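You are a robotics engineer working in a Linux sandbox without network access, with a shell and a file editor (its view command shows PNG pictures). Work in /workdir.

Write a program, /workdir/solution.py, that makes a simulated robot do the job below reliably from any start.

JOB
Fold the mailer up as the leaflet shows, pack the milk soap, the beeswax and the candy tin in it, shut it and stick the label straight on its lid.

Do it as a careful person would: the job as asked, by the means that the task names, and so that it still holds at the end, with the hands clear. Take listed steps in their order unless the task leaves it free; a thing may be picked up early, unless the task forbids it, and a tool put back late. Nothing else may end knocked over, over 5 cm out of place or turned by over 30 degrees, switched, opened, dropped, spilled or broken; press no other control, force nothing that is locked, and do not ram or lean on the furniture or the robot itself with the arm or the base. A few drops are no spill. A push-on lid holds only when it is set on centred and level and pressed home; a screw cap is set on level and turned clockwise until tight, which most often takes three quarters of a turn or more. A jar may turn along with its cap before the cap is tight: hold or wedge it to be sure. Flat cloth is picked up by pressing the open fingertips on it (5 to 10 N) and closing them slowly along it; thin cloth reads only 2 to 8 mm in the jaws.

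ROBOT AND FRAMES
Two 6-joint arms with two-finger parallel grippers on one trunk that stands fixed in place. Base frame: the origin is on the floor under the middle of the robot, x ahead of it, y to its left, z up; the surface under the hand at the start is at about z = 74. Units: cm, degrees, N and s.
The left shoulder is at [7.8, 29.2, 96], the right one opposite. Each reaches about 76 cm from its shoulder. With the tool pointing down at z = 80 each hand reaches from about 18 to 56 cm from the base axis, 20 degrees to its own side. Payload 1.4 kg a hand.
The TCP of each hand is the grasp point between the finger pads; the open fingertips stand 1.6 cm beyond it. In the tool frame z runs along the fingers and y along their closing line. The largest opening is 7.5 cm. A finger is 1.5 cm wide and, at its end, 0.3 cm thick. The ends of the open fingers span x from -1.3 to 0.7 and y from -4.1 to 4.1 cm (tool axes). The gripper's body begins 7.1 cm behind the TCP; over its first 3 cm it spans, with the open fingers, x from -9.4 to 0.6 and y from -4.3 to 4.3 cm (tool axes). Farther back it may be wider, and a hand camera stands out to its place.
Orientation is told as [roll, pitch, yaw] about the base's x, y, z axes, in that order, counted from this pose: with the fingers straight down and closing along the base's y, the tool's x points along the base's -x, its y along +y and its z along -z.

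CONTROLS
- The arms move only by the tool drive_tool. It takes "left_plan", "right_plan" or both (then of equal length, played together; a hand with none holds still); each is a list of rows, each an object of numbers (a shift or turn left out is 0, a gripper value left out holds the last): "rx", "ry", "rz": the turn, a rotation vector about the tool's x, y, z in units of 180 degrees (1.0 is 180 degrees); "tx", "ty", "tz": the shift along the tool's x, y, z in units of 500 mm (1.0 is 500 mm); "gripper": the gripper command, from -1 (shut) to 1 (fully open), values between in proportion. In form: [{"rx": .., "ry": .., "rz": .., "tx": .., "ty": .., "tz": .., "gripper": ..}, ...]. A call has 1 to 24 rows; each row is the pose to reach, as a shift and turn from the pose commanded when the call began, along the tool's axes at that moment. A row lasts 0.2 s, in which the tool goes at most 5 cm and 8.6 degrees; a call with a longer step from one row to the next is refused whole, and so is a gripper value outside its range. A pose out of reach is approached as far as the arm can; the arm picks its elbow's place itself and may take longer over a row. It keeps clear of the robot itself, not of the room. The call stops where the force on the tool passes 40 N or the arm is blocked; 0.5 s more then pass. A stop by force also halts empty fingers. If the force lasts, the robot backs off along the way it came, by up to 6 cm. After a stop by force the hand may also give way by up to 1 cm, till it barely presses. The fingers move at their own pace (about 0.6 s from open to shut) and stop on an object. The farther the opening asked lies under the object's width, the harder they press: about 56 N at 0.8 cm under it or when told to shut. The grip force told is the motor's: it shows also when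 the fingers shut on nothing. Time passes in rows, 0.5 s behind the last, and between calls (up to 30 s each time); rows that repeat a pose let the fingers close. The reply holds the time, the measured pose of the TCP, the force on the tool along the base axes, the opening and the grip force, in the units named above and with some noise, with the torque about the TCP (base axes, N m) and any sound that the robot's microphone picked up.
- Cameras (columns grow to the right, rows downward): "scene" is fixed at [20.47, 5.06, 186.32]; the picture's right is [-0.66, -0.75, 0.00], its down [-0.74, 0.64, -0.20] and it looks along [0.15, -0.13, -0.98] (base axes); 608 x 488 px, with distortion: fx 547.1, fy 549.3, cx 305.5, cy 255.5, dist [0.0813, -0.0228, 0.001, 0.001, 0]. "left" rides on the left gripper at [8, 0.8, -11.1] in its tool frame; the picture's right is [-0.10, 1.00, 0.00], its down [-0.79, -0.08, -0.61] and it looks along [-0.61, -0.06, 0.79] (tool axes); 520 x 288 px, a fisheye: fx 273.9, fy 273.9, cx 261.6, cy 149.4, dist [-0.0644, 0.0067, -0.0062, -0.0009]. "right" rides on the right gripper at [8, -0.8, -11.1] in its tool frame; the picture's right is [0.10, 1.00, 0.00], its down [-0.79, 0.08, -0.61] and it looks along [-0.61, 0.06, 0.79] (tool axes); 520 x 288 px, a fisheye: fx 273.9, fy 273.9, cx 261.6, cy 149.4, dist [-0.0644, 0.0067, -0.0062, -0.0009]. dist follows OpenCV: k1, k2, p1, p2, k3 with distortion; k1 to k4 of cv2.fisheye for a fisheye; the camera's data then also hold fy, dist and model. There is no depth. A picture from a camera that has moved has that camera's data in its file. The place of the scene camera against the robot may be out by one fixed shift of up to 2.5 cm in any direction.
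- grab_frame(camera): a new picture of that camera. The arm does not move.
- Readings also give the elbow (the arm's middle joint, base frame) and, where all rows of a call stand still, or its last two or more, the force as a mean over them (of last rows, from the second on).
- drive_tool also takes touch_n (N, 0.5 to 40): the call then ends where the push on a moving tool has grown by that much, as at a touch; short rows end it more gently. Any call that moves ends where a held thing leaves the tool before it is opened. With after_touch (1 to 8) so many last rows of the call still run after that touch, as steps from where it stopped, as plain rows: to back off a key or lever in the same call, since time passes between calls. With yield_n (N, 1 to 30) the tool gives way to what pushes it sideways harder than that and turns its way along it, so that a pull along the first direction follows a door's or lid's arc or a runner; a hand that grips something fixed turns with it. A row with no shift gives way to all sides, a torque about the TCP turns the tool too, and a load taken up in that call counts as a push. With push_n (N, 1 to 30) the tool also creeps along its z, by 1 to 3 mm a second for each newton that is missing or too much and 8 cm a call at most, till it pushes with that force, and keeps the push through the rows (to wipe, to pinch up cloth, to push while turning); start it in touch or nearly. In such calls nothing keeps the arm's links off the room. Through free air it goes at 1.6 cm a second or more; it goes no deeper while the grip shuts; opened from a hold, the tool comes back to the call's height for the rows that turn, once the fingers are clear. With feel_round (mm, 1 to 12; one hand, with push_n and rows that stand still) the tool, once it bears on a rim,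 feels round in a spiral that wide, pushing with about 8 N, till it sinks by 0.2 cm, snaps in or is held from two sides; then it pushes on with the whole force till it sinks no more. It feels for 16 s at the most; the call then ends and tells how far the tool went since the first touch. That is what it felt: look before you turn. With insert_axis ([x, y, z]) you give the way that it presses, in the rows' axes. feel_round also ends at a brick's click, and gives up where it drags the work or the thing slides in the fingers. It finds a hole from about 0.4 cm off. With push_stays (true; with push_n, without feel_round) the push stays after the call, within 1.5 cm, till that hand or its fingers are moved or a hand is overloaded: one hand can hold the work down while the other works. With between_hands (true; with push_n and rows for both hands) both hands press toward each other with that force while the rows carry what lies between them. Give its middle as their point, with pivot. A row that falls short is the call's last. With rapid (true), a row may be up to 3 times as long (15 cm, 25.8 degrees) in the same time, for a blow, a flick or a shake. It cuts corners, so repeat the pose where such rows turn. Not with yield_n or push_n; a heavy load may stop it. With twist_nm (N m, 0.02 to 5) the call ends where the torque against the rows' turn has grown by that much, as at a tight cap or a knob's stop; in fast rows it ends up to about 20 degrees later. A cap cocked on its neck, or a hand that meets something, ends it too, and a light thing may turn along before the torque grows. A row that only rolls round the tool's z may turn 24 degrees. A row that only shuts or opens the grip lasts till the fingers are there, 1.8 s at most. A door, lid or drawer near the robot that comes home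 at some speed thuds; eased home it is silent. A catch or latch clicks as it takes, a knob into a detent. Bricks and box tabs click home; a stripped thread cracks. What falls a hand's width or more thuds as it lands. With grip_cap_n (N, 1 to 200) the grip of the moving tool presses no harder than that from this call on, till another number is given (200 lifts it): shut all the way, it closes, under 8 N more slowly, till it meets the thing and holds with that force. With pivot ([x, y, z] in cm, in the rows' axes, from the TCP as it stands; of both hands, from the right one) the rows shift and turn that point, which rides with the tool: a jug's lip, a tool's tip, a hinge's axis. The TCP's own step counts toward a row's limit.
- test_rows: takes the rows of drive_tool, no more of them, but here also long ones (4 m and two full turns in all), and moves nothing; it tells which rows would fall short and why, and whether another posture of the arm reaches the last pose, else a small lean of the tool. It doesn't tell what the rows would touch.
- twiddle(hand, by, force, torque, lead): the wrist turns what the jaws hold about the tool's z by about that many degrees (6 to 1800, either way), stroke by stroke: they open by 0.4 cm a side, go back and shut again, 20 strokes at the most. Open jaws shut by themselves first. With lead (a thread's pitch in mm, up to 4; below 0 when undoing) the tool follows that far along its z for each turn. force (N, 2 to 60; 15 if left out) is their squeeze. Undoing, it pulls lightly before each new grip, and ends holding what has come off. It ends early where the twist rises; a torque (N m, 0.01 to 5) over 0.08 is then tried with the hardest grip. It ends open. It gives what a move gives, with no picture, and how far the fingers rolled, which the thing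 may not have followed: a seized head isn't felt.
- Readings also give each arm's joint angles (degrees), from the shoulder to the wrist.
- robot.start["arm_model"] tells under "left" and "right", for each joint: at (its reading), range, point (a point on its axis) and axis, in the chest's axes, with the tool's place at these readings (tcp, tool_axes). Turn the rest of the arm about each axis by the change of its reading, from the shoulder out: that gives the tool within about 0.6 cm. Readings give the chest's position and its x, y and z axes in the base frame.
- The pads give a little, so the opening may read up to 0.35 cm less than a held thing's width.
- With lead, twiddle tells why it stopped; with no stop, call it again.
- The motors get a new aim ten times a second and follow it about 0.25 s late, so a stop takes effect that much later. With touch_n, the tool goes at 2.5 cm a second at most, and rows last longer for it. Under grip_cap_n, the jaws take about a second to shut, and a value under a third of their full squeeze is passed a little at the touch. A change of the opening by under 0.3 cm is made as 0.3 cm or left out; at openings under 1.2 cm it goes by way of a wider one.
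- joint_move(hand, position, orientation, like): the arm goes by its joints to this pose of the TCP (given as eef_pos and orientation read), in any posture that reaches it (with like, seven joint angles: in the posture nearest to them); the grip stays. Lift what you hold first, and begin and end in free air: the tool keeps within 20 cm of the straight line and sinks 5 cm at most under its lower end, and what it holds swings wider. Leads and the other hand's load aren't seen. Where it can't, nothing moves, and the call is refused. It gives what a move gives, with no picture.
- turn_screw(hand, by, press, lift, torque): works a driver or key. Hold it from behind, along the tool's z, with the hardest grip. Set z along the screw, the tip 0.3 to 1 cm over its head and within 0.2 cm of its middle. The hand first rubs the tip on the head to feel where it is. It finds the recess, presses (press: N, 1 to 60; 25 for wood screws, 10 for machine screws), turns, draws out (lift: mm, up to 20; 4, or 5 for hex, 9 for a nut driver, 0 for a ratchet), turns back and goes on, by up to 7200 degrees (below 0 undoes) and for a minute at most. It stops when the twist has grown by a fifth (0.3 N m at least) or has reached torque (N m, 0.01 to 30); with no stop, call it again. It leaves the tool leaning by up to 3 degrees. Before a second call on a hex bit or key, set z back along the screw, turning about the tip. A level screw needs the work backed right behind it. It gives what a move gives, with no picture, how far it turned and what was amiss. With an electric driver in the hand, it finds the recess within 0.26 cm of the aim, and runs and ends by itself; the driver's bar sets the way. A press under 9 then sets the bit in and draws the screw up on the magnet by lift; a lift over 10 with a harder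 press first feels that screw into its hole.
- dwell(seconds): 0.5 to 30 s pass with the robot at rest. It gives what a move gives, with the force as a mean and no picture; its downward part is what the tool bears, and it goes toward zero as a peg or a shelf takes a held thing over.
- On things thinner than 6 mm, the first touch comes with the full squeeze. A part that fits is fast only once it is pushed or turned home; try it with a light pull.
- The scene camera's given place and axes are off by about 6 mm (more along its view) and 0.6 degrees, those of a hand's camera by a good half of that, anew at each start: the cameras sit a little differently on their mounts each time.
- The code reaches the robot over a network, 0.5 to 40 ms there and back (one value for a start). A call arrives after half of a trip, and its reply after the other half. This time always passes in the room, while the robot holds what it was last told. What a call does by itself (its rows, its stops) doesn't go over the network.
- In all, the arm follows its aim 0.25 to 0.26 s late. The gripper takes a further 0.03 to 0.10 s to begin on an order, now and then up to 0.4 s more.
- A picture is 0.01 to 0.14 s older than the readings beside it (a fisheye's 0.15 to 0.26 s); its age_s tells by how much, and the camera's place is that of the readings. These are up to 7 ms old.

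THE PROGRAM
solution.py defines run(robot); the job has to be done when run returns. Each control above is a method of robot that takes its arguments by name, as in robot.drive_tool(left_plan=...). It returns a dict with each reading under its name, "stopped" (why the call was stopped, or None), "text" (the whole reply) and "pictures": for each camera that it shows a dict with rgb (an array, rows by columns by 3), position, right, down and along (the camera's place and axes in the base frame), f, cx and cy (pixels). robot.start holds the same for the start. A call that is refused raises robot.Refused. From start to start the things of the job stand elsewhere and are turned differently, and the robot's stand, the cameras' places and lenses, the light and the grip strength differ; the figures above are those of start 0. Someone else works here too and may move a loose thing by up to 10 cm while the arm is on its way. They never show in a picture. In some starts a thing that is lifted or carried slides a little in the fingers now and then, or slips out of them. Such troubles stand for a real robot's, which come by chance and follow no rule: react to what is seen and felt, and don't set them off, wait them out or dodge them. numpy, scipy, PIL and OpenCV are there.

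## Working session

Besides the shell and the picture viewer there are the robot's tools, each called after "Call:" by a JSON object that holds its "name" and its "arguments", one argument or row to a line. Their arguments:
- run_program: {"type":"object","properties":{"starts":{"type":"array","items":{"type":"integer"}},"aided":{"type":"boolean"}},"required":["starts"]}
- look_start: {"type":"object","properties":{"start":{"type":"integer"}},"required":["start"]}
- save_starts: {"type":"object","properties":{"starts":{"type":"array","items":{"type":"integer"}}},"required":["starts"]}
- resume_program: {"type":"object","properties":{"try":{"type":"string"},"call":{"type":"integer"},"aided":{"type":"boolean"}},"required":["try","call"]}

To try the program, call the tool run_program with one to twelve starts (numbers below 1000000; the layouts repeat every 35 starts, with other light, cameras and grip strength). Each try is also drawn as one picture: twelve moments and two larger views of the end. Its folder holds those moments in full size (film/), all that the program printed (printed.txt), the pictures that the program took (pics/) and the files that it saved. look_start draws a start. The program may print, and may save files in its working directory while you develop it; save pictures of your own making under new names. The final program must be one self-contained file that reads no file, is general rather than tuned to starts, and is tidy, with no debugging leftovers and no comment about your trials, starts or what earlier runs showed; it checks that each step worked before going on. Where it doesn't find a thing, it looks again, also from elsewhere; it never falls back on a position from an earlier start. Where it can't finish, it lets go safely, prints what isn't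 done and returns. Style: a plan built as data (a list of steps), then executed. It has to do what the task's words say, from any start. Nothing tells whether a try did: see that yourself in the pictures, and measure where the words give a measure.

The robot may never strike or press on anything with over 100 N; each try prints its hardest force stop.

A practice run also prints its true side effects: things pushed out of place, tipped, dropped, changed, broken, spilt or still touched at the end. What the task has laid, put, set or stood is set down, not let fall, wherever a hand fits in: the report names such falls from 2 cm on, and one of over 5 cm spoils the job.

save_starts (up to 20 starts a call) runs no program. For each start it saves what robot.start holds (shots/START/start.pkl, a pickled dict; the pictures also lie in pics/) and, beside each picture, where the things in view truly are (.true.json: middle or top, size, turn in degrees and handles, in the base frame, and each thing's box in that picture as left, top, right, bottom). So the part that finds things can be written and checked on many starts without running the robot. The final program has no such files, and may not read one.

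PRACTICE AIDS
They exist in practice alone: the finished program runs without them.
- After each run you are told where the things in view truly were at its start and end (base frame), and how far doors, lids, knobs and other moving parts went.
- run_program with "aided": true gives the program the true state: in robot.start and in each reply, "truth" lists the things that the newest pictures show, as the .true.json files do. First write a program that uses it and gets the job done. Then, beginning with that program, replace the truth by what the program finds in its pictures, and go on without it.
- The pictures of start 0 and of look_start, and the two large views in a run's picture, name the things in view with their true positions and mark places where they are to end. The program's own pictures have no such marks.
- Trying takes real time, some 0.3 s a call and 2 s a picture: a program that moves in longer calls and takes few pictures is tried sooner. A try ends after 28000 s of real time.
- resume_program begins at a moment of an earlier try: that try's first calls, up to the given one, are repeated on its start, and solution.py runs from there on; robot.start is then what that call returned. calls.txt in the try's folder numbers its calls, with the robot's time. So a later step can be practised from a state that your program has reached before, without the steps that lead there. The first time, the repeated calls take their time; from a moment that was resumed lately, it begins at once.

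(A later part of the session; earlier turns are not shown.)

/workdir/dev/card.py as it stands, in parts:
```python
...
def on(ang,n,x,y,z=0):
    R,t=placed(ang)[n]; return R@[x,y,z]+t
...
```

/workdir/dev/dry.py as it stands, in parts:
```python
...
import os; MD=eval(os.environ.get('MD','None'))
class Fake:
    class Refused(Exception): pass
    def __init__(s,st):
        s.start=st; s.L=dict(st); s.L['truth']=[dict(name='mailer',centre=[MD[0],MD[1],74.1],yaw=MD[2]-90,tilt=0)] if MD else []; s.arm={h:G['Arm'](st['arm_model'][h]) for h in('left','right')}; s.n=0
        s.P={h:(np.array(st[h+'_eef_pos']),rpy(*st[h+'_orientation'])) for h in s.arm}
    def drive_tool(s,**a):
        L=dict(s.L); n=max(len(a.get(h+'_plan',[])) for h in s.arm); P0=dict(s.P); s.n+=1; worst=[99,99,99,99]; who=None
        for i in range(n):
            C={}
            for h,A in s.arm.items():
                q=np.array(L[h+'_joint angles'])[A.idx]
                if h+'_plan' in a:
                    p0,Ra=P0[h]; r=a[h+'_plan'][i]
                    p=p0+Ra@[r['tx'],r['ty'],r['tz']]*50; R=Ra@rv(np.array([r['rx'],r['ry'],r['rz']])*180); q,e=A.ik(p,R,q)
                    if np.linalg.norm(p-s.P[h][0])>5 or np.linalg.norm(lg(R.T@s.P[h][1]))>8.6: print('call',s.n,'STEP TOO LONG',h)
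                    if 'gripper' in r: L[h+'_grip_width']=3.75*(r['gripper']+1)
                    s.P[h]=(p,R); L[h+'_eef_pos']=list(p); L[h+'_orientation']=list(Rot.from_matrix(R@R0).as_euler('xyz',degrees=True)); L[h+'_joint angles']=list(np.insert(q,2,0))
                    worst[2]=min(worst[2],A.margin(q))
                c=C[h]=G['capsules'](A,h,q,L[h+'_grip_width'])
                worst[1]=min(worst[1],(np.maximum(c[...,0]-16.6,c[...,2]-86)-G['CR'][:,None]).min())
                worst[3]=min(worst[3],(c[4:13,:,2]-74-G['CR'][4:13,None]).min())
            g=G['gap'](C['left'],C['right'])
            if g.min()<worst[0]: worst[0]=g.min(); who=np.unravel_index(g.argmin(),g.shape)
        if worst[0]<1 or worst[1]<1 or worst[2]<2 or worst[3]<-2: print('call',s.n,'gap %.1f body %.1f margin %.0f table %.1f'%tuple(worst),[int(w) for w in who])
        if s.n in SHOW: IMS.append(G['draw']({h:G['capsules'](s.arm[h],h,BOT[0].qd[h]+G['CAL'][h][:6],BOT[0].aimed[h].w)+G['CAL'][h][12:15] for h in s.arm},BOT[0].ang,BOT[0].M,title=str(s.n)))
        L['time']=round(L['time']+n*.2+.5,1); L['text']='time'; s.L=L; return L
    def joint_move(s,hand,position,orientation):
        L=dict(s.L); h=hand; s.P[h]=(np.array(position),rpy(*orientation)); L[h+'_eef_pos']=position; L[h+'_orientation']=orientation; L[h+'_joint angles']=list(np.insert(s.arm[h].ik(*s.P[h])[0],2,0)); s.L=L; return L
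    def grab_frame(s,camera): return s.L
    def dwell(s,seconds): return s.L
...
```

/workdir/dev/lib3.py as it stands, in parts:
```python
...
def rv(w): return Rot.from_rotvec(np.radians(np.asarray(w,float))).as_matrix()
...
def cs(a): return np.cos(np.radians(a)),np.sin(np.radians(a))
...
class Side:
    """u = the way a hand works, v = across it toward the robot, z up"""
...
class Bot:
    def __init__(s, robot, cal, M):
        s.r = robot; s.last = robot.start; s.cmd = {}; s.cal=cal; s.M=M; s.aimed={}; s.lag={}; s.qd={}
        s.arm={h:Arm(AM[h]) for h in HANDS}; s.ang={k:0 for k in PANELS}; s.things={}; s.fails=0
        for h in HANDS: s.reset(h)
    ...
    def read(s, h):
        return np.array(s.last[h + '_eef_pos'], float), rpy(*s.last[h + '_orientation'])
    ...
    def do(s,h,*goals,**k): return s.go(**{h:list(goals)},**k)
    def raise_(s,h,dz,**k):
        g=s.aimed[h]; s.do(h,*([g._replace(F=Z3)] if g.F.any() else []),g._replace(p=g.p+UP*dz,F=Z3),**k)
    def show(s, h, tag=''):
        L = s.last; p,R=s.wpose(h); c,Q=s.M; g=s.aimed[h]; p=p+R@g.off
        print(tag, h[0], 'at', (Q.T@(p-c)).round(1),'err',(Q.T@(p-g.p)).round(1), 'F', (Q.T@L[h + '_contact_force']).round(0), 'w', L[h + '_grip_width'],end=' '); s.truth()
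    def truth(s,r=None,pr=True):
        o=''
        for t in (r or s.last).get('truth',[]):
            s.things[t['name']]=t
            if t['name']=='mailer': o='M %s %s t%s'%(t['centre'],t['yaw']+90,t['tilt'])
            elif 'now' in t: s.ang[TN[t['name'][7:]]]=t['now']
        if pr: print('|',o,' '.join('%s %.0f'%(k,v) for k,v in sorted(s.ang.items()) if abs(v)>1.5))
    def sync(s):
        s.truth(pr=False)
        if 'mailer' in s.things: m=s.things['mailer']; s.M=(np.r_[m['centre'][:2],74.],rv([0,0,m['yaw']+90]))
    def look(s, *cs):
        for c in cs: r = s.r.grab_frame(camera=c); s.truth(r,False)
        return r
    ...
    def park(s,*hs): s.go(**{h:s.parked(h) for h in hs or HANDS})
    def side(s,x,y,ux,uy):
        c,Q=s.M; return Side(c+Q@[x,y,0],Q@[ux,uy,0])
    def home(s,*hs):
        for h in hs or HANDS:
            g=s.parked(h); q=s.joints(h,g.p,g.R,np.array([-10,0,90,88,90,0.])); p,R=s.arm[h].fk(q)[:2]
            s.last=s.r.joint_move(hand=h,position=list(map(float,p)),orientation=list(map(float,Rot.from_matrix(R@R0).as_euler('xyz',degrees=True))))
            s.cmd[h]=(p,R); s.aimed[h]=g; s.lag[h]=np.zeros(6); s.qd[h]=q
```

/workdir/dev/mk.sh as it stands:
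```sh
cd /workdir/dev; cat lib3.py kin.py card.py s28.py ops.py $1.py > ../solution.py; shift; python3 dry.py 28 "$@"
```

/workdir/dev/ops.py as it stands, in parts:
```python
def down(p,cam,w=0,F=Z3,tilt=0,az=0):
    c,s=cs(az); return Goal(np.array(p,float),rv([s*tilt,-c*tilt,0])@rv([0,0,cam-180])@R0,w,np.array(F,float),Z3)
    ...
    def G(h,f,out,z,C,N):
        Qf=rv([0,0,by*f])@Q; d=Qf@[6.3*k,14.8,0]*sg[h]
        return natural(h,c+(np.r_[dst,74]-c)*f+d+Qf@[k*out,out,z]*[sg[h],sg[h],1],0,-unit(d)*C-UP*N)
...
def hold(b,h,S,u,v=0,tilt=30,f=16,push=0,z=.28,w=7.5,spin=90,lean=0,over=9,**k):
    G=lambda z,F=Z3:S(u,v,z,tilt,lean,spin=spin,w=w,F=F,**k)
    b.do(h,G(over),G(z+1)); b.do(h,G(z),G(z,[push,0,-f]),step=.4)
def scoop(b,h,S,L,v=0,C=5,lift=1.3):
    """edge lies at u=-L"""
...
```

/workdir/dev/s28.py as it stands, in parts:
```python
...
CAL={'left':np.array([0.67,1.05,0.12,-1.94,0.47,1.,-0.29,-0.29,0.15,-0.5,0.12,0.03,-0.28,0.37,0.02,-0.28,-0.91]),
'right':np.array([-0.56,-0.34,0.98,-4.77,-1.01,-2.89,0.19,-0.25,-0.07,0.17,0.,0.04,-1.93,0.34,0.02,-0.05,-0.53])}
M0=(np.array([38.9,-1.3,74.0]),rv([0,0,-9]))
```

Call:
{"name": "resume_program", "arguments": {
  "try": "028_start28",
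  "call": 35,
  "aided": true
}}

```text
start 28: the program ran to its end; ended at 145 s after 27 calls; force stops 0; side effects: none; picture: runs/029_start28/film.png
truly, at the start (base frame, cm): mailer middle [38.9, -1.3, 74.1], turned -99.0 degrees; milk soap middle [42.3, 24.6, 75.0], turned -20.0 degrees; mailer inside top [39.3, -1.3, 74.3], turned -99.0 degrees; beeswax middle [56.7, 21.8, 74.8], turned -180.0 degrees; candy tin middle [59.3, 37.0, 74.9], turned -98.0 degrees; label middle [55.8, -31.3, 81.5], turned -74.0 degrees; mailer right inner wall middle [35.9, -20.8, 74.1], turned to 0.0 degrees (shut 90.0, open 0.0); mailer right wall top middle [36.5, -17.3, 74.1], turned to 0.0 degrees (shut 90.0, open 0.0); mailer right outer wall middle [37.0, -13.7, 74.1], turned to -0.0 degrees (shut 90.0, open 0.0); label feeder middle [59.4, -30.2, 77.7], turned -74.0 degrees; mailer right front ear middle [28.5, -11.3, 74.1], turned to -0.0 degrees (shut 90.0, open 0.0); mailer right back ear middle [45.8, -14.0, 74.1], turned to 0.0 degrees (shut 90.0, open 0.0)
truly, at the end (base frame, cm): mailer middle [38.0, -1.2, 74.1], turned -5.0 degrees; milk soap middle [32.9, 31.8, 75.0], turned -58.0 degrees; mailer inside top [38.0, -0.8, 74.3], turned -5.0 degrees; beeswax middle [56.2, 25.0, 74.8], turned 166.0 degrees; candy tin middle [59.3, 37.0, 74.9], turned -98.0 degrees; label middle [55.8, -31.3, 81.5], turned -74.0 degrees; mailer tuck flap middle [40.0, 24.7, 74.2], turned to 0.0 degrees (shut 90.0, open 0.0); mailer left lid wing middle [28.8, 17.2, 74.2], turned to 0.1 degrees (shut 90.0, open 0.0); mailer lid middle [39.3, 16.4, 74.2], turned to 0.2 degrees (shut 90.0, open 0.0); label feeder middle [59.4, -30.2, 77.7], turned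 -74.0 degrees; mailer left front ear middle [26.6, -7.4, 77.4], turned to -43.8 degrees (shut 90.0, open 0.0); mailer left back ear middle [27.2, 8.4, 74.2], turned to 0.0 degrees (shut 90.0, open 0.0); mailer right lid wing middle [49.9, 15.5, 74.2], turned to 0.0 degrees (shut 90.0, open 0.0); mailer front wall middle [37.5, -6.5, 77.4], turned to 96.1 degrees (shut 90.0, open 0.0); mailer back wall middle [38.7, 7.7, 74.1], turned to -0.0 degrees (shut 90.0, open 0.0); mailer right front ear middle [48.2, -9.1, 77.4], turned to -43.8 degrees (shut 90.0, open 0.0)
truly, parts that move: mailer right inner wall turns from 90 (shut) to 0 (open) degrees: 0 at the start, 0 to 0 on the way, 0 at the end; mailer right wall top turns from 90 (shut) to 0 (open) degrees: 0 at the start, 0 to 0.1 on the way, 0.1 at the end; mailer right outer wall turns from 90 (shut) to 0 (open) degrees: -0 at the start, -0 to 0.1 on the way, -0 at the end; mailer right front ear turns from 90 (shut) to 0 (open) degrees: -0 at the start, -77 to 0.3 on the way, -43.8 at the end; mailer right back ear turns from 90 (shut) to 0 (open) degrees: 0 at the start, 0 to 0 on the way, 0 at the end; mailer left back ear turns from 90 (shut) to 0 (open) degrees: 0 at the start, 0 to 0 on the way, 0 at the end; mailer left wall top turns from 90 (shut) to 0 (open) degrees: 0.1 at the start, 0.1 to 0.1 on the way, 0.1 at the end; mailer left outer wall turns from 90 (shut) to 0 (open) degrees: 0 at the start, 0 to 0.7 on the way, 0 at the end
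| M [37.9, -1.2, 74.2] 85.0 t0 front 65
128 r at [-2.2  2.9  4.5] err [ 0.7 -0.1  0.1] F [-3.  2.  3.] w 0.0 | M [37.9, -1.2, 74.1] 85.0 t0 front 129
   rest| M [37.9, -1.2, 74.1] 85.0 t0 front 69
128 r at [-2.1  2.8  4.8] err [ 0.7 -0.2  0.4] F [-2.  2.  1.] w 0.0 | M [37.9, -1.2, 74.1] 85.0 t0 front 128
   rest| M [37.9, -1.2, 74.1] 85.0 t0 front 71
128 r at [-1.9  2.8  4.7] err [ 1.  -0.2  0.4] F [-2.  1.  3.] w 0.0 | M [37.9, -1.2, 74.1] 85.0 t0 front 130
   rest| M [37.9, -1.2, 74.1] 85.0 t0 front 76
150 r at [-1.1  2.5  3.8] err [ 0.3 -0.5  0.8] F [-5.  3.  8.] w 0.0 | M [37.9, -1.2, 74.1] 85.0 t0 feL -13 feR -13 front 141
   rest| M [37.9, -1.2, 74.1] 85.0 t0 front 80
165 r at [-0.8  2.7  3.2] err [-0.  -0.3  1.5] F [-7.  2. 13.] w 0.0 | M [37.9, -1.2, 74.1] 85.0 t0 feL -28 feR -28 front 148
   rest| M [37.9, -1.2, 74.1] 85.0 t0 feL -12 feR -12 front 84
178 r at [-0.4  2.7  2.3] err [ 0.1 -0.3  1.8] F [-7.  1. 13.] w 0.0 | M [37.9, -1.2, 74.1] 85.0 t0 feL -61 feR -61 front 157
   rest| M [37.9, -1.2, 74.1] 85.0 t0 feL -34 feR -34 front 88
178 r at [-0.4  2.8  2. ] err [ 0.1 -0.2  1.4] F [-6.  2. 14.] w 0.0 | M [37.9, -1.2, 74.1] 85.0 t0 feL -75 feR -75 front 160
   rest| M [37.9, -1.2, 74.1] 85.0 t0 feL -44 feR -44 front 96
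| M [38.0, -1.2, 74.1] 85.0 t0 feL -44 feR -44 front 96
```

```bash
cd /workdir
cat > dev/ops2.py <<'E'
def arc(a,r,t=.45):
    c,s=cs(a); return np.array([-r*c-t*s,r*s-t*c+.14]),np.array([s,0,c])
def wall(b,h,S,v,a0,a1,r,f,tilts,wait=0,back=None,**k):
    def P(a,f=0):
        p,n=arc(a,r); return S(p[0],v,p[1],np.interp(a,*tilts),F=n*f,**k)
    b.do(h,P(a0),step=2); b.do(h,*[P(a,f) for a in np.linspace(a0,a1,9)[1:]],step=1.2,hold=2); b.show(h,'wall %d'%a1)
    if wait: b.last=b.r.dwell(seconds=wait)
    if back is not None: b.do(h,*[P(a) for a in np.linspace(a1,back,6)],step=2)
def A1(b,v=3):
    S=b.side(-5.65,0,1,0); H=b.side(0,0,-1,0)
    hold(b,'left',H,-10,v,push=2); scoop(b,'right',S,6.45,v)
    b.raise_('left',2,step=1); hold(b,'left',H,-1,v,35,22,2,over=2)
    wall(b,'right',S,v,15,58,4.9,5,([0,60],[48,42]),back=20,w=3.8,finger=-1)
    b.do('right',S(-9,v,2,48,w=3.8,finger=-1),S(-10,v,10,48,w=3.8,finger=-1)); b.raise_('left',8); b.sync(); b.truth()
def A2(b,v=0):
    S=b.side(5.65,0,-1,0); H=b.side(0,0,1,0)
    b.do('left',S(-22,v,10,10,w=3.8)); hold(b,'right',H,-1,v,50,20,1,w=0,spin=0)
    scoop(b,'left',S,23.35,v)
    def T(a,f=0):
        k=min(1,a/20); p=on({'back':a,'lid':14*k,'tuck':4*k},'tuck',26.3,0,-.4); c,s=cs(a+16)
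        return S(5.65-p[0],v,p[2],np.interp(a,[0,100],[48,25]),w=4.5,finger=-1,F=[f*s,0,f*c])
    b.do('left',*[T(a,1.3) for a in np.linspace(5,100,12)],step=2,hold=2); b.show('left','tuck')
    b.do('left',*[T(a) for a in np.linspace(90,30,6)],step=3); b.truth()
    b.do('left',S(-24,v,10,55,w=4.5),S(-22,v,6,62)); b.truth()
    wall(b,'left',S,v,30,136,10,2.8,([40,90,135],[62,50,25]),wait=12,back=58); b.truth()
    b.do('left',S(-20,v,12,45)); b.raise_('right',8); b.truth()
def A3(b,v=0):
    S=b.side(-5.65,0,1,0); H=b.side(0,0,-1,0)
    b.do('right',S(-9,v,6,55)); b.do('left',H(-14,v,27,20),H(-2.5,v,27,12)); hold(b,'left',H,-2.5,v,12,20,2,w=0,spin=0,over=15); b.truth()
    b.do('right',S(-8,v,1,55))
    wall(b,'right',S,v,12,130,5.2,5.5,([30,130],[55,45]),wait=12,back=60); b.truth()
    b.do('right',S(-9,v,9,45)); b.raise_('left',25); b.truth()
E
cat > dev/e21.py <<'E'
def run(robot):
    b=Bot(robot,CAL,M0); b.home(); b.look('scene'); b.sync(); b.truth()
    A1(b); A2(b); A3(b); b.park(); b.look('scene'); b.truth()
E
sed -i 's/ops.py \$1/ops.py ops2.py $1/' dev/mk.sh; MD=37.9,-1.2,85 sh dev/mk.sh e21
```

```text
call 18 gap 28.4 body 8.1 margin 45 table -3.2 [13, 13]
call 19 gap 34.0 body 8.1 margin 31 table -3.2 [13, 6]
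call 20 gap 33.1 body 8.1 margin 37 table -3.2 [15, 6]
call 21 gap 29.5 body 8.1 margin 45 table -3.2 [14, 6]
call 22 gap 29.8 body 7.9 margin 43 table -3.2 [13, 6]
call 23 gap 31.4 body 8.1 margin 39 table -3.2 [13, 6]
call 24 gap 11.2 body 8.1 margin 21 table -3.2 [13, 11]
call 25 gap 8.2 body 8.1 margin 19 table -3.2 [13, 11]
call 26 gap 10.8 body 8.1 margin 20 table -3.2 [13, 11]
call 27 gap 31.6 body 8.1 margin 7 table -3.2 [13, 6]
call 28 gap 21.9 body 8.1 margin 15 table -3.2 [13, 6]
call 29 gap 7.2 body 8.1 margin 24 table -3.2 [13, 6]
call 30 gap 7.8 body 8.1 margin 30 table -3.2 [13, 6]
call 31 gap 23.8 body 8.1 margin 19 table -3.2 [13, 6]
call 32 gap 26.9 body 8.7 margin 45 table -2.5 [13, 13]
call 34 UNREACHABLE left 0.5 [17.11 31.12 58.34 86.06 70.46 12.86]
call 34 gap 23.1 body 9.9 margin 0 table 6.9 [13, 6]
call 35 gap 15.7 body 9.9 margin 0 table 6.9 [6, 13]
call 42 gap 15.0 body 10.1 margin 0 table 3.5 [6, 13]
call 43 gap 23.3 body 9.2 margin 0 table 13.4 [13, 6]
dry ok, unreachable rows 6 time 94.9 calls 43
```

```bash
cd /workdir && sed -i "s/b.do('left',H(-14,v,27,20),H(-2.5,v,27,12)); hold(b,'left',H,-2.5,v,12,20,2,w=0,spin=0,over=15)/b.do('left',H(-16,v,25,20,25),H(-2.5,v,25,12,20)); hold(b,'left',H,-2.5,v,12,20,2,w=0,spin=0,over=12)/; s/b.raise_('left',25); b.truth()/b.raise_('left',9); b.do('left',H(-1,v,25,12,20),H(-16,v+8,25,20,25)); b.truth()/" dev/ops2.py && python3 - <<'E'
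s=open('/workdir/dev/dry.py').read()
s=s.replace("worst[3]=min(worst[3],(c[4:13,:,2]","c=G['capsules'](A,h,BOT[0].qd[h]+G['CAL'][h][:6],0); worst[3]=min(worst[3],(c[4:13,:,2]").replace("worst[3]<-2","worst[3]<.3")
s=s.replace("BOT[0].ang,BOT[0].M,title","{**BOT[0].ang,**AN.get(s.n,{})},BOT[0].M,title").replace("class Fake:","AN=eval(os.environ.get('AN','{}'))\nclass Fake:")
open('/workdir/dev/dry.py','w').write(s)
E
AN="{29:dict(back=132,lid=10,front=25),38:dict(back=76,front=130)}" MD=37.9,-1.2,85 sh dev/mk.sh e21 29 38
```

```text
dry ok, unreachable rows 0 time 95.0 calls 44
```

View /workdir/dev/v.jpg

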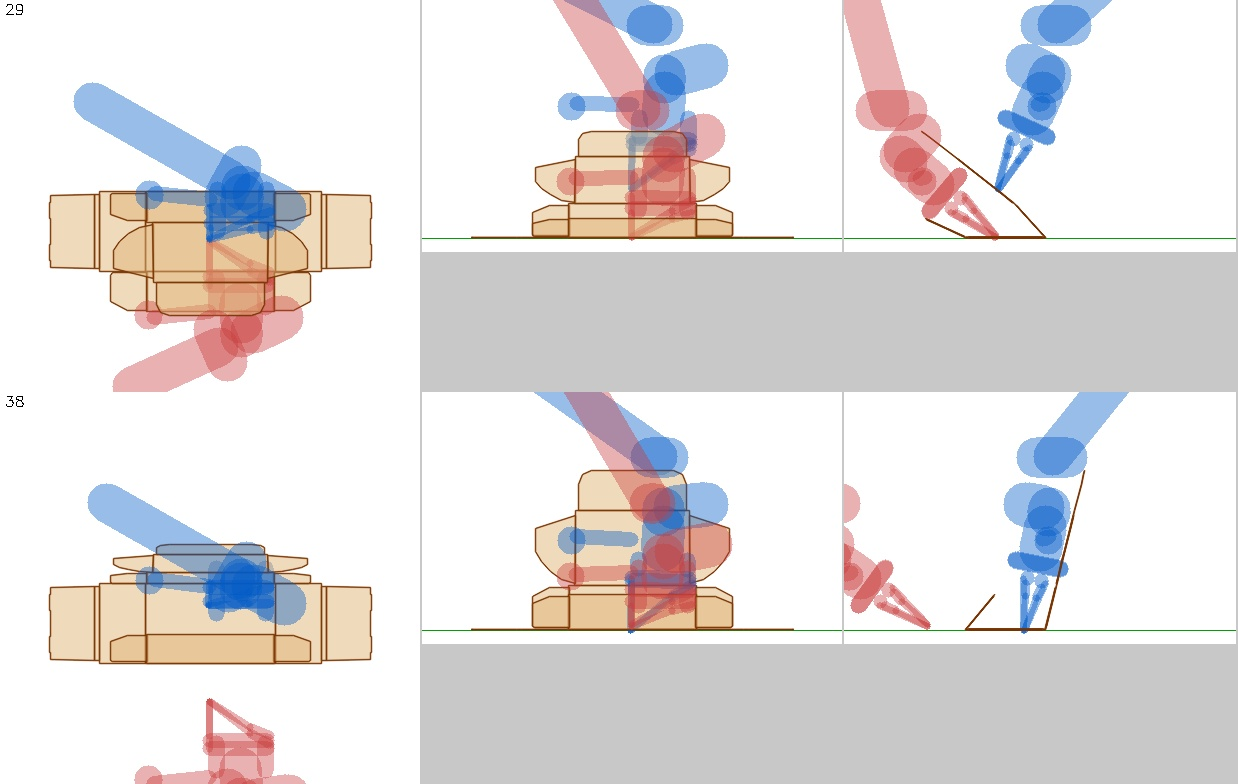

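```bash
cd /workdir && sed -i "s/H(-2.5,v,25,12,20)); hold(b,'left',H,-2.5,v,12,20,2,w=0,spin=0,over=12)/H(0,v,25,8,20),H(0,v,12,8)); hold(b,'left',H,-2.5,v,12,20,2,w=0,spin=0,over=6)/" dev/ops2.py && MD=37.9,-1.2,85 sh dev/mk.sh e21
```

```text
dry ok, unreachable rows 0 time 95.2 calls 44
```

Call:
{"name": "resume_program", "arguments": {
  "try": "025_start28",
  "call": 7,
  "aided": true
}}

```text
start 28: the program ran to its end; ended at 139 s after 50 calls; force stops 0; side effects: none; picture: runs/030_start28/film.png
truly, at the start (base frame, cm): mailer middle [38.9, -1.3, 74.1], turned -99.0 degrees; milk soap middle [42.3, 24.6, 75.0], turned -20.0 degrees; mailer inside top [39.3, -1.3, 74.3], turned -99.0 degrees; beeswax middle [56.7, 21.8, 74.8], turned -180.0 degrees; candy tin middle [59.3, 37.0, 74.9], turned -98.0 degrees; label middle [55.8, -31.3, 81.5], turned -74.0 degrees; mailer right inner wall middle [35.9, -20.8, 74.1], turned to 0.0 degrees (shut 90.0, open 0.0); mailer right wall top middle [36.5, -17.3, 74.1], turned to 0.0 degrees (shut 90.0, open 0.0); mailer right outer wall middle [37.0, -13.7, 74.1], turned to -0.0 degrees (shut 90.0, open 0.0); label feeder middle [59.4, -30.2, 77.7], turned -74.0 degrees; mailer right front ear middle [28.5, -11.3, 74.1], turned to -0.0 degrees (shut 90.0, open 0.0); mailer right back ear middle [45.8, -14.0, 74.1], turned to 0.0 degrees (shut 90.0, open 0.0)
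truly, at the end (base frame, cm): mailer middle [37.9, -1.2, 74.1], turned -4.0 degrees; milk soap middle [32.9, 31.8, 75.0], turned -58.0 degrees; mailer inside top [37.9, -0.8, 74.3], turned -4.0 degrees; beeswax middle [56.2, 25.0, 74.8], turned 166.0 degrees; candy tin middle [59.3, 37.0, 74.9], turned -98.0 degrees; label middle [55.8, -31.3, 81.5], turned -74.0 degrees; mailer tuck flap middle [38.9, 12.4, 92.9], turned to -0.8 degrees (shut 90.0, open 0.0); mailer left lid wing middle [28.1, 9.9, 85.2], turned to 0.1 degrees (shut 90.0, open 0.0); mailer lid middle [38.7, 9.1, 85.2], turned to 0.7 degrees (shut 90.0, open 0.0); label feeder middle [59.4, -30.2, 77.7], turned -74.0 degrees; mailer left back ear middle [27.0, 6.6, 77.0], turned to -0.2 degrees (shut 90.0, open 0.0); mailer left front ear middle [26.0, -6.6, 77.2], turned to 0.0 degrees (shut 90.0, open 0.0); mailer front wall middle [37.4, -7.5, 77.3], turned to 77.3 degrees (shut 90.0, open 0.0); mailer right lid wing middle [49.3, 8.3, 85.2], turned to 0.0 degrees (shut 90.0, open 0.0); mailer back wall middle [38.4, 5.8, 77.2], turned to 66.8 degrees (shut 90.0, open 0.0)
truly, parts that move: mailer right inner wall turns from 90 (shut) to 0 (open) degrees: 0 at the start, 0 to 0 on the way, 0 at the end; mailer right wall top turns from 90 (shut) to 0 (open) degrees: 0 at the start, 0 to 0.1 on the way, 0.1 at the end; mailer right outer wall turns from 90 (shut) to 0 (open) degrees: -0 at the start, -0 to 0.4 on the way, -0 at the end; mailer right front ear turns from 90 (shut) to 0 (open) degrees: -0 at the start, -0 to 0.3 on the way, 0.2 at the end; mailer right back ear turns from 90 (shut) to 0 (open) degrees: 0 at the start, -0.2 to 0 on the way, -0.2 at the end; mailer left back ear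 turns from 90 (shut) to 0 (open) degrees: 0 at the start, -0.2 to 0 on the way, -0.2 at the end; mailer left wall top turns from 90 (shut) to 0 (open) degrees: 0.1 at the start, 0.1 to 0.1 on the way, 0.1 at the end; mailer left outer wall turns from 90 (shut) to 0 (open) degrees: 0 at the start, 0 to 0.5 on the way, 0 at the end
| M [37.9, -1.2, 74.2] 85.0 t0 
walk 0.7 r at [-11.    2.3   1.6] err [ 0.9 -0.   0.3] F [-3.  0.  1.] w 3.84 | M [37.9, -1.1, 74.9] 85.0 t8 back 7 front 2
in r at [-10.8   3.2   0.8] err [-0.2  0.2 -0.4] F [1. 3. 1.] w 3.84 | M [37.9, -1.1, 74.7] 85.0 t5 back 5 front 2
wall 58 r at [-8.4  3.4  4.2] err [0.2 0.4 0.1] F [-4.  0. -3.] w 3.86 | M [37.9, -1.2, 74.1] 85.0 t0 front 54
| M [37.9, -1.2, 74.1] 85.0 t0 front 24
walk 1.2 l at [27.5 -0.3  1.7] err [-1.3  0.4  0.4] F [ 4. -2.  1.] w 3.7 | M [37.9, -1.2, 74.1] 86.0 t0 back 5 front 24 lid 4
in l at [27.5  0.2  1.1] err [ 0.   0.2 -0.1] F [-1.  1.  1.] w 3.7 | M [37.9, -1.2, 74.1] 86.0 t0 back 4 front 24 lid 4
tuck l at [-1.2  0.2 19.5] err [-0.1  0.2 -0. ] F [ 3.  3. -1.] w 4.54 | M [37.9, -1.2, 74.1] 86.0 t0 back 102 front 24 lid 10 tuck 3
| M [37.9, -1.2, 74.1] 86.0 t0 back 44 front 24
| M [37.9, -1.2, 74.1] 86.0 t0 back 34 front 24
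wall 136 l at [-1.8  0.   7.4] err [-0.6  0.   0. ] F [2. 2. 1.] w 0.0 | M [37.9, -1.2, 74.1] 86.0 t0 back 134 front 24 lid 3
| M [37.9, -1.2, 74.1] 86.0 t0 back 77 front 24
| M [37.9, -1.2, 74.1] 86.0 t0 back 77 front 24
| M [37.9, -1.2, 74.1] 86.0 t0 back 67 front 24
wall 130 r at [-2.2 -0.   4.2] err [ 0.5 -0.  -0.2] F [-2.  0.  3.] w 0.0 | M [37.9, -1.2, 74.1] 86.0 t0 back 67 front 130
| M [37.9, -1.2, 74.1] 86.0 t0 back 67 front 77
| M [37.9, -1.2, 74.1] 86.0 t0 back 67 front 77
| M [37.9, -1.2, 74.1] 86.0 t0 back 67 front 77
```

```bash
cd /workdir; sed -i "s/H(0,v,25,8,20),H(0,v,12,8)); hold(b,'left',H,-2.5,v,12,20,2,w=0,spin=0,over=6)/H(0,v,25,5,20),H(0,v,12,3)); hold(b,'left',H,-1,v,3,20,2,w=0,spin=0,over=6)/" dev/ops2.py; cat >> dev/ops2.py <<'E'
def carry(b,h,dst,by,v=3):
    def G(f,z,w):
        c,Q=b.M; Qf=rv([0,0,by*f])@Q; S=Side(c+(np.r_[dst,74]-c)*f+Qf@[-5.65,0,0],Qf@[1,0,0],Qf@[0,1 if h=='left' else -1,0])
        return S(-.2*z,v,z,10,w=w)
    b.do(h,G(0,9,4),G(0,3.8,4)); b.do(h,G(0,3.8,0),hold=3); b.show(h,'pinch')
    b.do(h,*[G(f,4.6,0) for f in np.linspace(0,1,9)],G(1,3.8,0),step=1.5,turn=5); b.show(h,'carried')
    b.do(h,G(1,3.8,3),hold=2); b.do(h,G(1,10,3)); b.M=(np.r_[dst,74.],rv([0,0,by])@b.M[1]); b.sync()
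def ears(b,h):
    sg=1 if h=='left' else -1; S=b.side(0,9*sg,0,-sg); H=b.side(0,0,0,sg)
    hold(b,OTHER[h],H,-2,0,33,16,1,w=6,over=10)
    def E(k,e,f=0,r=4.2,z=3,t=.6):
        c,s=cs(e); n=np.array([s,-k*c,0]); p=np.array([-r*c,k*(5.65+.23*z-r*s),z])-n*t
        return S(*p,48,yaw=0 if k>0 else -np.interp(e,[20,100],[0,35]),F=n*f)
    for k in (1,-1):
        b.do(h,S(-9,k*9,10,48),S(-8,k*8.6,3,48),E(k,-18)); b.do(h,*[E(k,e,2.5) for e in np.linspace(0,125,10)],step=1.2,hold=5); b.show(h,'ear')
        b.do(h,E(k,90),E(k,60),E(k,60,r=7),step=2); b.truth()
    b.do(h,S(-12,0,9,40))
def roll(b,h):
    sg=1 if h=='left' else -1; S=b.side(0,9.33*sg,0,-sg); n='L' if sg>0 else 'R'
    scoop(b,h,S,13.47)
    wall(b,h,S,0,8,100,10.5,1.8,([0,100],[48,30]),back=35,w=4.5,finger=-1); b.truth()
    b.do(h,S(-13,0,8,45,w=4.5,finger=-1),S(-17,0,7,60,w=3),S(-12,0,4,60,w=3,finger=1)); b.truth()
    wall(b,h,S,0,25,90,10.5,1.8,([0,100],[60,58]),w=3,finger=1)
    for be,t,w in ((25,58,7.4),(45,54,7.4),(70,46,7.4),(90,38,7.4),(115,28,6.2),(135,18,4.8),(155,8,3.2),(180,0,0)):
        c,s=cs(be); f=3*min(1,(180-be)/60)
        b.do(h,S(.3+4.6*s-.2*c if be<180 else .35,0,6.6+4.6*c,t,w=w,finger=1,F=[f*c,0,-f*s]),step=1.2,hold=2); b.show(h,'roll %d'%be)
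    b.do(h,S(.35,0,2,w=3),hold=3); b.do(h,S(.35,0,10,w=3)); b.truth()
E
cat > dev/e22.py <<'E'
def run(robot):
    b=Bot(robot,CAL,M0); b.home(); b.look('scene'); b.sync(); b.truth()
    b.do('left',down([24,25,100],150)); b.do('left',down([26,-6,98],170))
    carry(b,'left',(40,0),-np.degrees(np.arctan2(b.M[1][1,0],b.M[1][0,0]))); b.park(); b.look('scene'); b.sync(); b.truth()
    ears(b,'right'); b.look('scene'); roll(b,'right'); b.raise_('left',10); b.park(); b.look('scene'); b.truth()
E
MD=37.9,-1.2,85 sh dev/mk.sh e22; sed -i 's/^    def sync(s):/    def sync(s):\n        if DRY and s.synced: return\n        s.synced=True/; s/s.fails=0/s.fails=0; s.synced=False/' dev/lib3.py;  MD=37.9,-1.2,85 sh dev/mk.sh e22;  tail -3 runs/030_start28/calls.txt
```

```text
call 1 gap 49.5 body 10.3 margin 2 table 30.6 [11, 12]
call 2 UNREACHABLE left 2.1 [53.65 35.23 55.22 86.06 89.43 41.14]
call 2 gap 20.1 body 10.3 margin 0 table 30.6 [10, 11]
call 3 UNREACHABLE left 5.5 [52.22 68.03 31.81 80.26 96.19 47.62]
call 3 gap 18.2 body 6.5 margin 0 table 11.2 [10, 16]
call 4 UNREACHABLE left 0.7 [51.51 84.69 10.12 86.06 96.31 46.88]
call 5 gap 18.3 body 6.2 margin 0 table 11.4 [10, 15]
call 11 gap 28.5 body -0.3 margin 62 table 4.5 [10, 15]
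call 12 UNREACHABLE right 2.6 [ -4.59  36.67  70.7   83.23  81.55 -32.45]
call 12 UNREACHABLE right 13.9 [ 10.53  61.13  37.79  81.33  73.38 -52.78]
call 12 UNREACHABLE right 11.9 [ 18.61  73.29  37.79  72.42  71.82 -69.62]
call 12 gap 11.4 body -0.3 margin 0 table 4.5 [10, 5]
call 13 UNREACHABLE right 11.1 [ 22.85  73.52  37.79  73.19  68.41 -65.21]
call 13 UNREACHABLE right 10.6 [ 27.11  73.89  37.79  74.83  65.34 -61.41]
call 13 UNREACHABLE right 10.7 [ 27.33  73.97  37.79  75.65  65.28 -61.56]
call 13 gap 5.9 body -0.3 margin 4 table 4.5 [15, 14]
call 14 UNREACHABLE right 11.4 [ 25.93  73.57  37.79  71.71  65.68 -60.72]
call 14 gap 7.8 body -0.3 margin 7 table 4.5 [15, 14]
call 15 UNREACHABLE right 16.5 [ 29.86  73.49  37.79  68.01  61.14 -50.9 ]
call 15 gap 5.8 body -0.3 margin 13 table 4.5 [15, 13]
call 16 UNREACHABLE right 12.3 [ 28.78  73.82  37.79  69.7   60.34 -51.12]
call 16 UNREACHABLE right 5.4 [ 23.46  76.29  37.79  70.19  46.93 -24.28]
call 16 UNREACHABLE right 5.0 [ 24.25  76.39  37.79  70.69  46.72 -23.98]
call 16 gap 3.9 body -0.3 margin 10 table 4.5 [15, 13]
call 17 UNREACHABLE right 9.8 [ 24.11  74.69  37.79  69.96  54.49 -40.92]
call 17 gap 5.6 body -0.3 margin 13 table 4.5 [15, 13]
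call 18 gap 9.5 body -0.3 margin 13 table 4.5 [15, 13]
call 19 UNREACHABLE right 12.4 [ 25.44  66.21  37.79  69.02  76.37 -63.21]
call 19 gap 11.9 body -0.3 margin 14 table 4.5 [10, 6]
call 20 UNREACHABLE right 7.8 [ 28.11  71.73  37.79  59.08  87.   -67.18]
call 20 gap 10.3 body -0.3 margin 22 table 4.5 [10, 12]
call 21 UNREACHABLE right 7.6 [ 28.09  74.72  37.79  56.41  86.89 -67.13]
call 21 UNREACHABLE right 7.0 [ 28.72  74.61  37.79  57.76  86.83 -66.33]
call 21 UNREACHABLE right 7.0 [ 28.78  73.29  37.79  59.06  86.87 -66.28]
call 21 gap 7.8 body -0.3 margin 18 table 4.5 [10, 12]
call 22 UNREACHABLE right 9.8 [ 21.8   73.31  37.79  61.88  63.68 -55.89]
call 22 gap 8.8 body -0.3 margin 15 table 4.5 [15, 13]
call 23 UNREACHABLE right 13.9 [ 20.78  74.09  37.79  68.53  58.21 -56.24]
call 23 gap 8.6 body -0.3 margin 13 table 4.5 [15, 13]
call 24 gap 9.3 body -0.3 margin 13 table 4.5 [15, 14]
call 25 UNREACHABLE right 12.3 [ 25.29  69.4   37.79  70.63  68.55 -60.13]
call 25 UNREACHABLE right 10.2 [ 28.12  64.5   37.79  73.04  70.15 -57.75]
call 25 UNREACHABLE right 9.6 [ 32.49  62.53  37.79  77.99  71.75 -53.95]
call 25 gap 3.9 body -0.3 margin 3 table 4.5 [10, 13]
call 26 UNREACHABLE right 9.7 [ 29.87  63.25  37.79  74.72  70.81 -56.26]
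call 26 UNREACHABLE right 11.6 [ 26.    67.75  37.79  71.22  69.05 -59.55]
call 26 gap 5.0 body -0.3 margin 5 table 4.5 [10, 13]
call 27 UNREACHABLE right 20.9 [ 19.88  70.57  37.79  68.97  62.59 -62.05]
call 27 gap 10.6 body -0.3 margin 13 table 4.5 [15, 14]
call 28 gap 9.9 body -0.3 margin 13 table 4.5 [15, 14]
call 29 UNREACHABLE right 16.5 [ 22.49  73.1   37.79  70.2   61.83 -62.07]
call 29 UNREACHABLE right 15.4 [ 23.6   70.05  37.79  71.44  61.03 -61.74]
call 29 UNREACHABLE right 14.6 [ 25.31  68.27  37.79  73.03  60.09 -61.32]
call 29 gap 6.8 body -0.3 margin 7 table 4.5 [16, 13]
call 30 UNREACHABLE right 14.0 [ 26.47  69.28  37.79  73.88  59.71 -61.15]
call 30 gap 2.9 body -0.3 margin 6 table 4.5 [15, 13]
call 31 UNREACHABLE right 12.7 [ 27.8   70.34  37.79  74.46  61.14 -60.22]
call 31 gap 2.5 body -0.3 margin 7 table 4.5 [15, 13]
call 32 gap 2.6 body -0.3 margin 8 table 4.5 [15, 13]
call 33 UNREACHABLE right 9.5 [ 29.88  71.3   37.79  74.75  66.39 -57.53]
call 33 gap 2.9 body -0.3 margin 9 table 4.5 [15, 14]
call 34 UNREACHABLE right 6.0 [ 32.05  71.99  37.79  74.6   73.28 -54.45]
call 34 gap 3.9 body -0.3 margin 11 table 4.5 [15, 14]
call 35 gap 5.0 body -0.3 margin 12 table 4.5 [15, 13]
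call 36 UNREACHABLE right 3.2 [ 34.37  74.16  34.06  72.78  81.52 -51.4 ]
call 36 gap 6.8 body -0.3 margin 12 table 4.5 [15, 13]
call 37 gap 6.1 body -0.3 margin 5 table 4.5 [10, 12]
call 38 gap 6.1 body -0.3 margin 5 table 4.5 [10, 12]
call 39 UNREACHABLE right 1.5 [ 36.56  78.13   8.28  83.23  89.67 -48.54]
call 39 gap 7.3 body -0.3 margin 6 table 4.5 [10, 6]
call 40 gap -3.1 body 0.3 margin 59 table 14.5 [10, 12]
call 41 gap -1.1 body 4.3 margin 0 table 30.5 [10, 12]
dry ok, unreachable rows 218 time 88.5 calls 41
call 1 gap 49.5 body 10.3 margin 2 table 30.6 [11, 12]
call 2 UNREACHABLE left 2.1 [53.65 35.23 55.22 86.06 89.43 41.14]
call 2 gap 20.1 body 10.3 margin 0 table 30.6 [10, 11]
call 3 UNREACHABLE left 5.5 [52.22 68.03 31.81 80.26 96.19 47.62]
call 3 gap 18.2 body 6.5 margin 0 table 11.2 [10, 16]
call 4 UNREACHABLE left 0.7 [51.51 84.69 10.12 86.06 96.31 46.88]
call 5 gap 18.3 body 6.2 margin 0 table 11.4 [10, 15]
dry ok, unreachable rows 17 time 86.3 calls 41
55 136.9 s drive_tool
56 139.1 s drive_tool
57 139.1 s grab_frame
```

```bash
cd /workdir && sed -i "s/return S(-.2\*z,v,z,10,w=w)/return S(-.2*z,v,z,4,28,w=w)/" dev/ops2.py && sed -i "s/b.do('left',down(\[24,25,100\],150)); b.do('left',down(\[26,-6,98\],170))/b.do('left',down([28,25,98],150,tilt=25,az=-20)); b.do('left',down([32,-7,95],175,tilt=28,az=-5))/" dev/e22.py; sed -i 's/python3 dry.py 28 "$@"/python3 dry.py 28 "$@" > dry.txt 2>\&1; head -12 dry.txt; tail -1 dry.txt/' dev/mk.sh;  MD=37.9,-1.2,85 sh dev/mk.sh e22
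```

```text
dry ok, unreachable rows 0 time 85.9 calls 41
dry ok, unreachable rows 0 time 85.9 calls 41
```

```bash
cd /workdir && sed -i "s/down(\[32,-7,95\],175,tilt=28,az=-5)/down([31,-3,99],175,tilt=35,az=-15)/; s/\[28,25,98\]/[28,25,99]/" dev/e22.py; MD=37.9,-1.2,85 sh dev/mk.sh e22
```

```text
dry ok, unreachable rows 0 time 85.9 calls 41
dry ok, unreachable rows 0 time 85.9 calls 41
```

Call:
{"name": "resume_program", "arguments": {
  "try": "030_start28",
  "call": 56,
  "aided": true
}}

```text
start 28: the program ran to its end; ended at 229 s after 47 calls; force stops 1, the hardest at 40 N; side effects: none; picture: runs/031_start28/film.png
truly, at the start (base frame, cm): mailer middle [38.9, -1.3, 74.1], turned -99.0 degrees; milk soap middle [42.3, 24.6, 75.0], turned -20.0 degrees; mailer inside top [39.3, -1.3, 74.3], turned -99.0 degrees; beeswax middle [56.7, 21.8, 74.8], turned -180.0 degrees; candy tin middle [59.3, 37.0, 74.9], turned -98.0 degrees; label middle [55.8, -31.3, 81.5], turned -74.0 degrees; mailer right inner wall middle [35.9, -20.8, 74.1], turned to 0.0 degrees (shut 90.0, open 0.0); mailer right wall top middle [36.5, -17.3, 74.1], turned to 0.0 degrees (shut 90.0, open 0.0); mailer right outer wall middle [37.0, -13.7, 74.1], turned to -0.0 degrees (shut 90.0, open 0.0); label feeder middle [59.4, -30.2, 77.7], turned -74.0 degrees; mailer right front ear middle [28.5, -11.3, 74.1], turned to -0.0 degrees (shut 90.0, open 0.0); mailer right back ear middle [45.8, -14.0, 74.1], turned to 0.0 degrees (shut 90.0, open 0.0)
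truly, at the end (base frame, cm): mailer middle [39.4, 2.0, 74.1], turned -88.0 degrees; milk soap middle [32.9, 31.8, 75.0], turned -58.0 degrees; mailer inside top [39.8, 2.0, 74.3], turned -88.0 degrees; beeswax middle [56.2, 25.0, 74.8], turned 166.0 degrees; candy tin middle [59.3, 37.0, 74.9], turned -98.0 degrees; label middle [55.8, -31.3, 81.5], turned -74.0 degrees; mailer left inner wall middle [38.8, 21.7, 74.2], turned to -0.0 degrees (shut 90.0, open 0.0); mailer left wall top middle [38.9, 18.1, 74.2], turned to 0.0 degrees (shut 90.0, open 0.0); mailer left front ear middle [32.4, 13.3, 77.1], turned to 0.0 degrees (shut 90.0, open 0.0); mailer right inner wall middle [40.0, -17.7, 74.3], turned to 0.5 degrees (shut 90.0, open 0.0); mailer left outer wall middle [39.0, 14.6, 74.2], turned to 0.0 degrees (shut 90.0, open 0.0); mailer left lid wing middle [49.6, 12.9, 85.1], turned to 0.1 degrees (shut 90.0, open 0.0); mailer left back ear middle [46.0, 13.7, 77.0], turned to -0.2 degrees (shut 90.0, open 0.0); mailer right wall top middle [39.9, -14.2, 74.2], turned to 0.7 degrees (shut 90.0, open 0.0); label feeder middle [59.4, -30.2, 77.7], turned -74.0 degrees; mailer right front ear middle [35.1, -8.2, 77.9], turned to 66.0 degrees (shut 90.0, open 0.0)
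truly, parts that move: mailer right inner wall turns from 90 (shut) to 0 (open) degrees: 0 at the start, 0 to 0.5 on the way, 0.5 at the end; mailer right wall top turns from 90 (shut) to 0 (open) degrees: 0 at the start, 0 to 0.7 on the way, 0.7 at the end; mailer right outer wall turns from 90 (shut) to 0 (open) degrees: -0 at the start, -0 to 0.5 on the way, 0.4 at the end; mailer right front ear turns from 90 (shut) to 0 (open) degrees: -0 at the start, -0 to 126.8 on the way, 66 at the end; mailer right back ear turns from 90 (shut) to 0 (open) degrees: 0 at the start, -0.5 to 0 on the way, -0.5 at the end; mailer left back ear turns from 90 (shut) to 0 (open) degrees: 0 at the start, -0.2 to 0 on the way, -0.2 at the end; mailer left wall top turns from 90 (shut) to 0 (open) degrees: 0.1 at the start, 0 to 0.1 on the way, 0 at the end; mailer left outer wall turns from 90 (shut) to 0 (open) degrees: 0 at the start, 0 to 0.5 on the way, 0 at the end
nt 84
| M [39.5, 0.1, 74.1] 1.0 t0 back 67 front 77
ear r at [-3.2 -6.8  3.1] err [-0.6  0.3  0.1] F [ 2. -0. -0.] w 0.0 | M [39.5, 0.1, 74.1] 1.0 t0 back 67 feR 127 front 70
| M [39.5, 0.1, 74.1] 1.0 t0 back 67 feR 66 front 70
  >> ['stopped in row 8 (right hand): the force on the tool passed its limit at 40 N (the readings are from after the stop); the commanded pose is now the measured one']
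ear r at [ 3.4 -6.4  4.1] err [0.9 0.7 1.1] F [-1. -0.  1.] w 0.0 | M [39.4, 0.8, 74.2] 1.0 t0 back 67 feR 66 front 70
| M [39.4, 0.8, 74.2] 1.0 t0 back 67 feR 66 front 70
walk -0.4 r at [ -0.1 -20.5   2. ] err [-0.8  2.1  0.7] F [ 2. -0. -1.] w 3.81 | M [39.4, 2.0, 74.1] 1.0 t0 back 67 feR 66 front 70
in r at [ -0.2 -21.5   1.1] err [-0.2 -0.2 -0.1] F [-2.  0.  1.] w 3.81 | M [39.4, 2.0, 74.1] 1.0 t0 back 67 feR 66 front 70
wall 100 r at [-0.3 -7.  10.6] err [-0.3  0.9  0. ] F [-2. -1. -0.] w 4.48 | M [39.4, 2.0, 74.1] 1.0 t0 back 67 feR 66 front 70
| M [39.4, 2.0, 74.1] 1.0 t0 back 67 feR 66 front 70
| M [39.4, 2.0, 74.1] 1.0 t0 back 67 feR 66 front 70
  >> ['the right forearm leant on something, up to 18 N', 'stopped in row 2 (right hand): the arm was blocked (forearm on something outside); the commanded pose is now the measured one']
wall 90 r at [-0.3 -9.2 10.8] err [-0.3  0.5  0.2] F [ 1.  0. -1.] w 2.97 | M [39.4, 2.0, 74.1] 1.0 t0 back 67 feR 66 front 70
roll 25 r at [-0.4 -6.9 10.5] err [-0.4  0.4 -0.3] F [-1. -1.  1.] w 7.42 | M [39.4, 2.0, 74.1] 1.0 t0 back 67 feR 66 front 70
roll 45 r at [-0.5 -5.7  9. ] err [-0.5  0.3 -0.9] F [ 1. -1. -0.] w 7.42 | M [39.4, 2.0, 74.1] 1.0 t0 back 67 feR 66 front 70
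roll 70 r at [-0.2 -4.9  7.1] err [-0.2 -0.1 -1.1] F [-1. -0. -1.] w 7.42 | M [39.4, 2.0, 74.1] 1.0 t0 back 67 feR 66 front 70
roll 90 r at [-0.3 -5.   5.3] err [-0.3 -0.6 -1.3] F [-2.  0.  0.] w 7.42 | M [39.4, 2.0, 74.1] 1.0 t0 back 67 feR 66 front 70
roll 115 r at [-0.4 -6.   3.3] err [-0.4 -1.2 -1.3] F [-2. -0.  1.] w 6.22 | M [39.4, 2.0, 74.1] 1.0 t0 back 67 feR 66 front 70
roll 135 r at [-0.4 -6.7  2.6] err [-0.4 -1.1 -0.7] F [-2. -1.  0.] w 4.84 | M [39.4, 2.0, 74.1] 1.0 t0 back 67 feR 66 front 70
roll 155 r at [-0.3 -7.7  2.3] err [-0.3 -0.8 -0.1] F [-2. -1.  0.] w 3.25 | M [39.4, 2.0, 74.1] 1.0 t0 back 67 feR 66 front 70
roll 180 r at [-0.1 -8.9  2.2] err [-0.1  0.1  0.2] F [-2. -1.  0.] w 0.0 | M [39.4, 2.0, 74.1] 2.0 t0 back 66 feR 66 front 70
| M [39.4, 2.0, 74.1] 2.0 t0 back 66 feR 66 front 70
| M [39.4, 2.0, 74.1] 2.0 t0 back 66 feR 66 front 70
```

```bash
cd /workdir && head -8 runs/031_start28/printed.txt; sed -n 57,90p runs/031_start28/calls.txt | tr '\n' ';'; ls runs/031_start28/film runs/031_start28/pics
```

```text
| M [37.9, -1.2, 74.1] 86.0 t0 back 67 front 77
pinch l at [-6.   3.   3.5] err [ 0.4  0.  -0.3] F [ 1. -0.  1.] w 0.22 | M [37.9, -1.2, 74.2] 86.0 t0 back 66 front 85
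carried l at [4.  4.5 3.8] err [ 0.1 -0.1  0. ] F [1. 3. 1.] w 0.22 | M [39.5, 0.1, 74.4] 1.0 t2 back 66 front 84
| M [39.5, 0.1, 74.1] 1.0 t0 back 67 front 77
ear r at [-3.2 -6.8  3.1] err [-0.6  0.3  0.1] F [ 2. -0. -0.] w 0.0 | M [39.5, 0.1, 74.1] 1.0 t0 back 67 feR 127 front 70
| M [39.5, 0.1, 74.1] 1.0 t0 back 67 feR 66 front 70
  >> ['stopped in row 8 (right hand): the force on the tool passed its limit at 40 N (the readings are from after the stop); the commanded pose is now the measured one']
ear r at [ 3.4 -6.4  4.1] err [0.9 0.7 1.1] F [-1. -0.  1.] w 0.0 | M [39.4, 0.8, 74.2] 1.0 t0 back 67 feR 66 front 70
57 139.8 s joint_move;58 140.5 s joint_move;59 140.5 s grab_frame;60 142.3 s drive_tool;61 144.4 s drive_tool;62 146.3 s drive_tool;63 148.3 s drive_tool;64 153.6 s drive_tool;65 154.5 s drive_tool;66 156.2 s drive_tool;67 157.2 s drive_tool;68 160.7 s drive_tool;69 160.7 s grab_frame;70 164.8 s drive_tool;71 166.9 s drive_tool;72 169.9 s drive_tool;73 173.6 s drive_tool;74 175.3 s drive_tool;75 177.2 s drive_tool;76 181.6 s drive_tool;77 183.5 s drive_tool;78 184.6 s drive_tool;79 184.6 s grab_frame;80 186.3 s drive_tool;81 187.4 s drive_tool;82 191.4 s drive_tool;83 193.7 s drive_tool;84 194.8 s drive_tool;85 195.7 s drive_tool;86 199.8 s drive_tool;87 202.6 s drive_tool;88 204.5 s drive_tool;89 205.5 s drive_tool;90 209.8 s drive_tool;runs/031_start28/film:
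00_14s.png
01_33s.png
02_45s.png
03_66s.png
04_84s.png
05_109s.png
06_129s.png
07_148s.png
08_170s.png
09_195s.png
10_217s.png
11_229s.png

runs/031_start28/pics:
081_scene.json
081_scene.png
093_scene.json
093_scene.png
105_scene.json
105_scene.png
133_scene.json
133_scene.png
```

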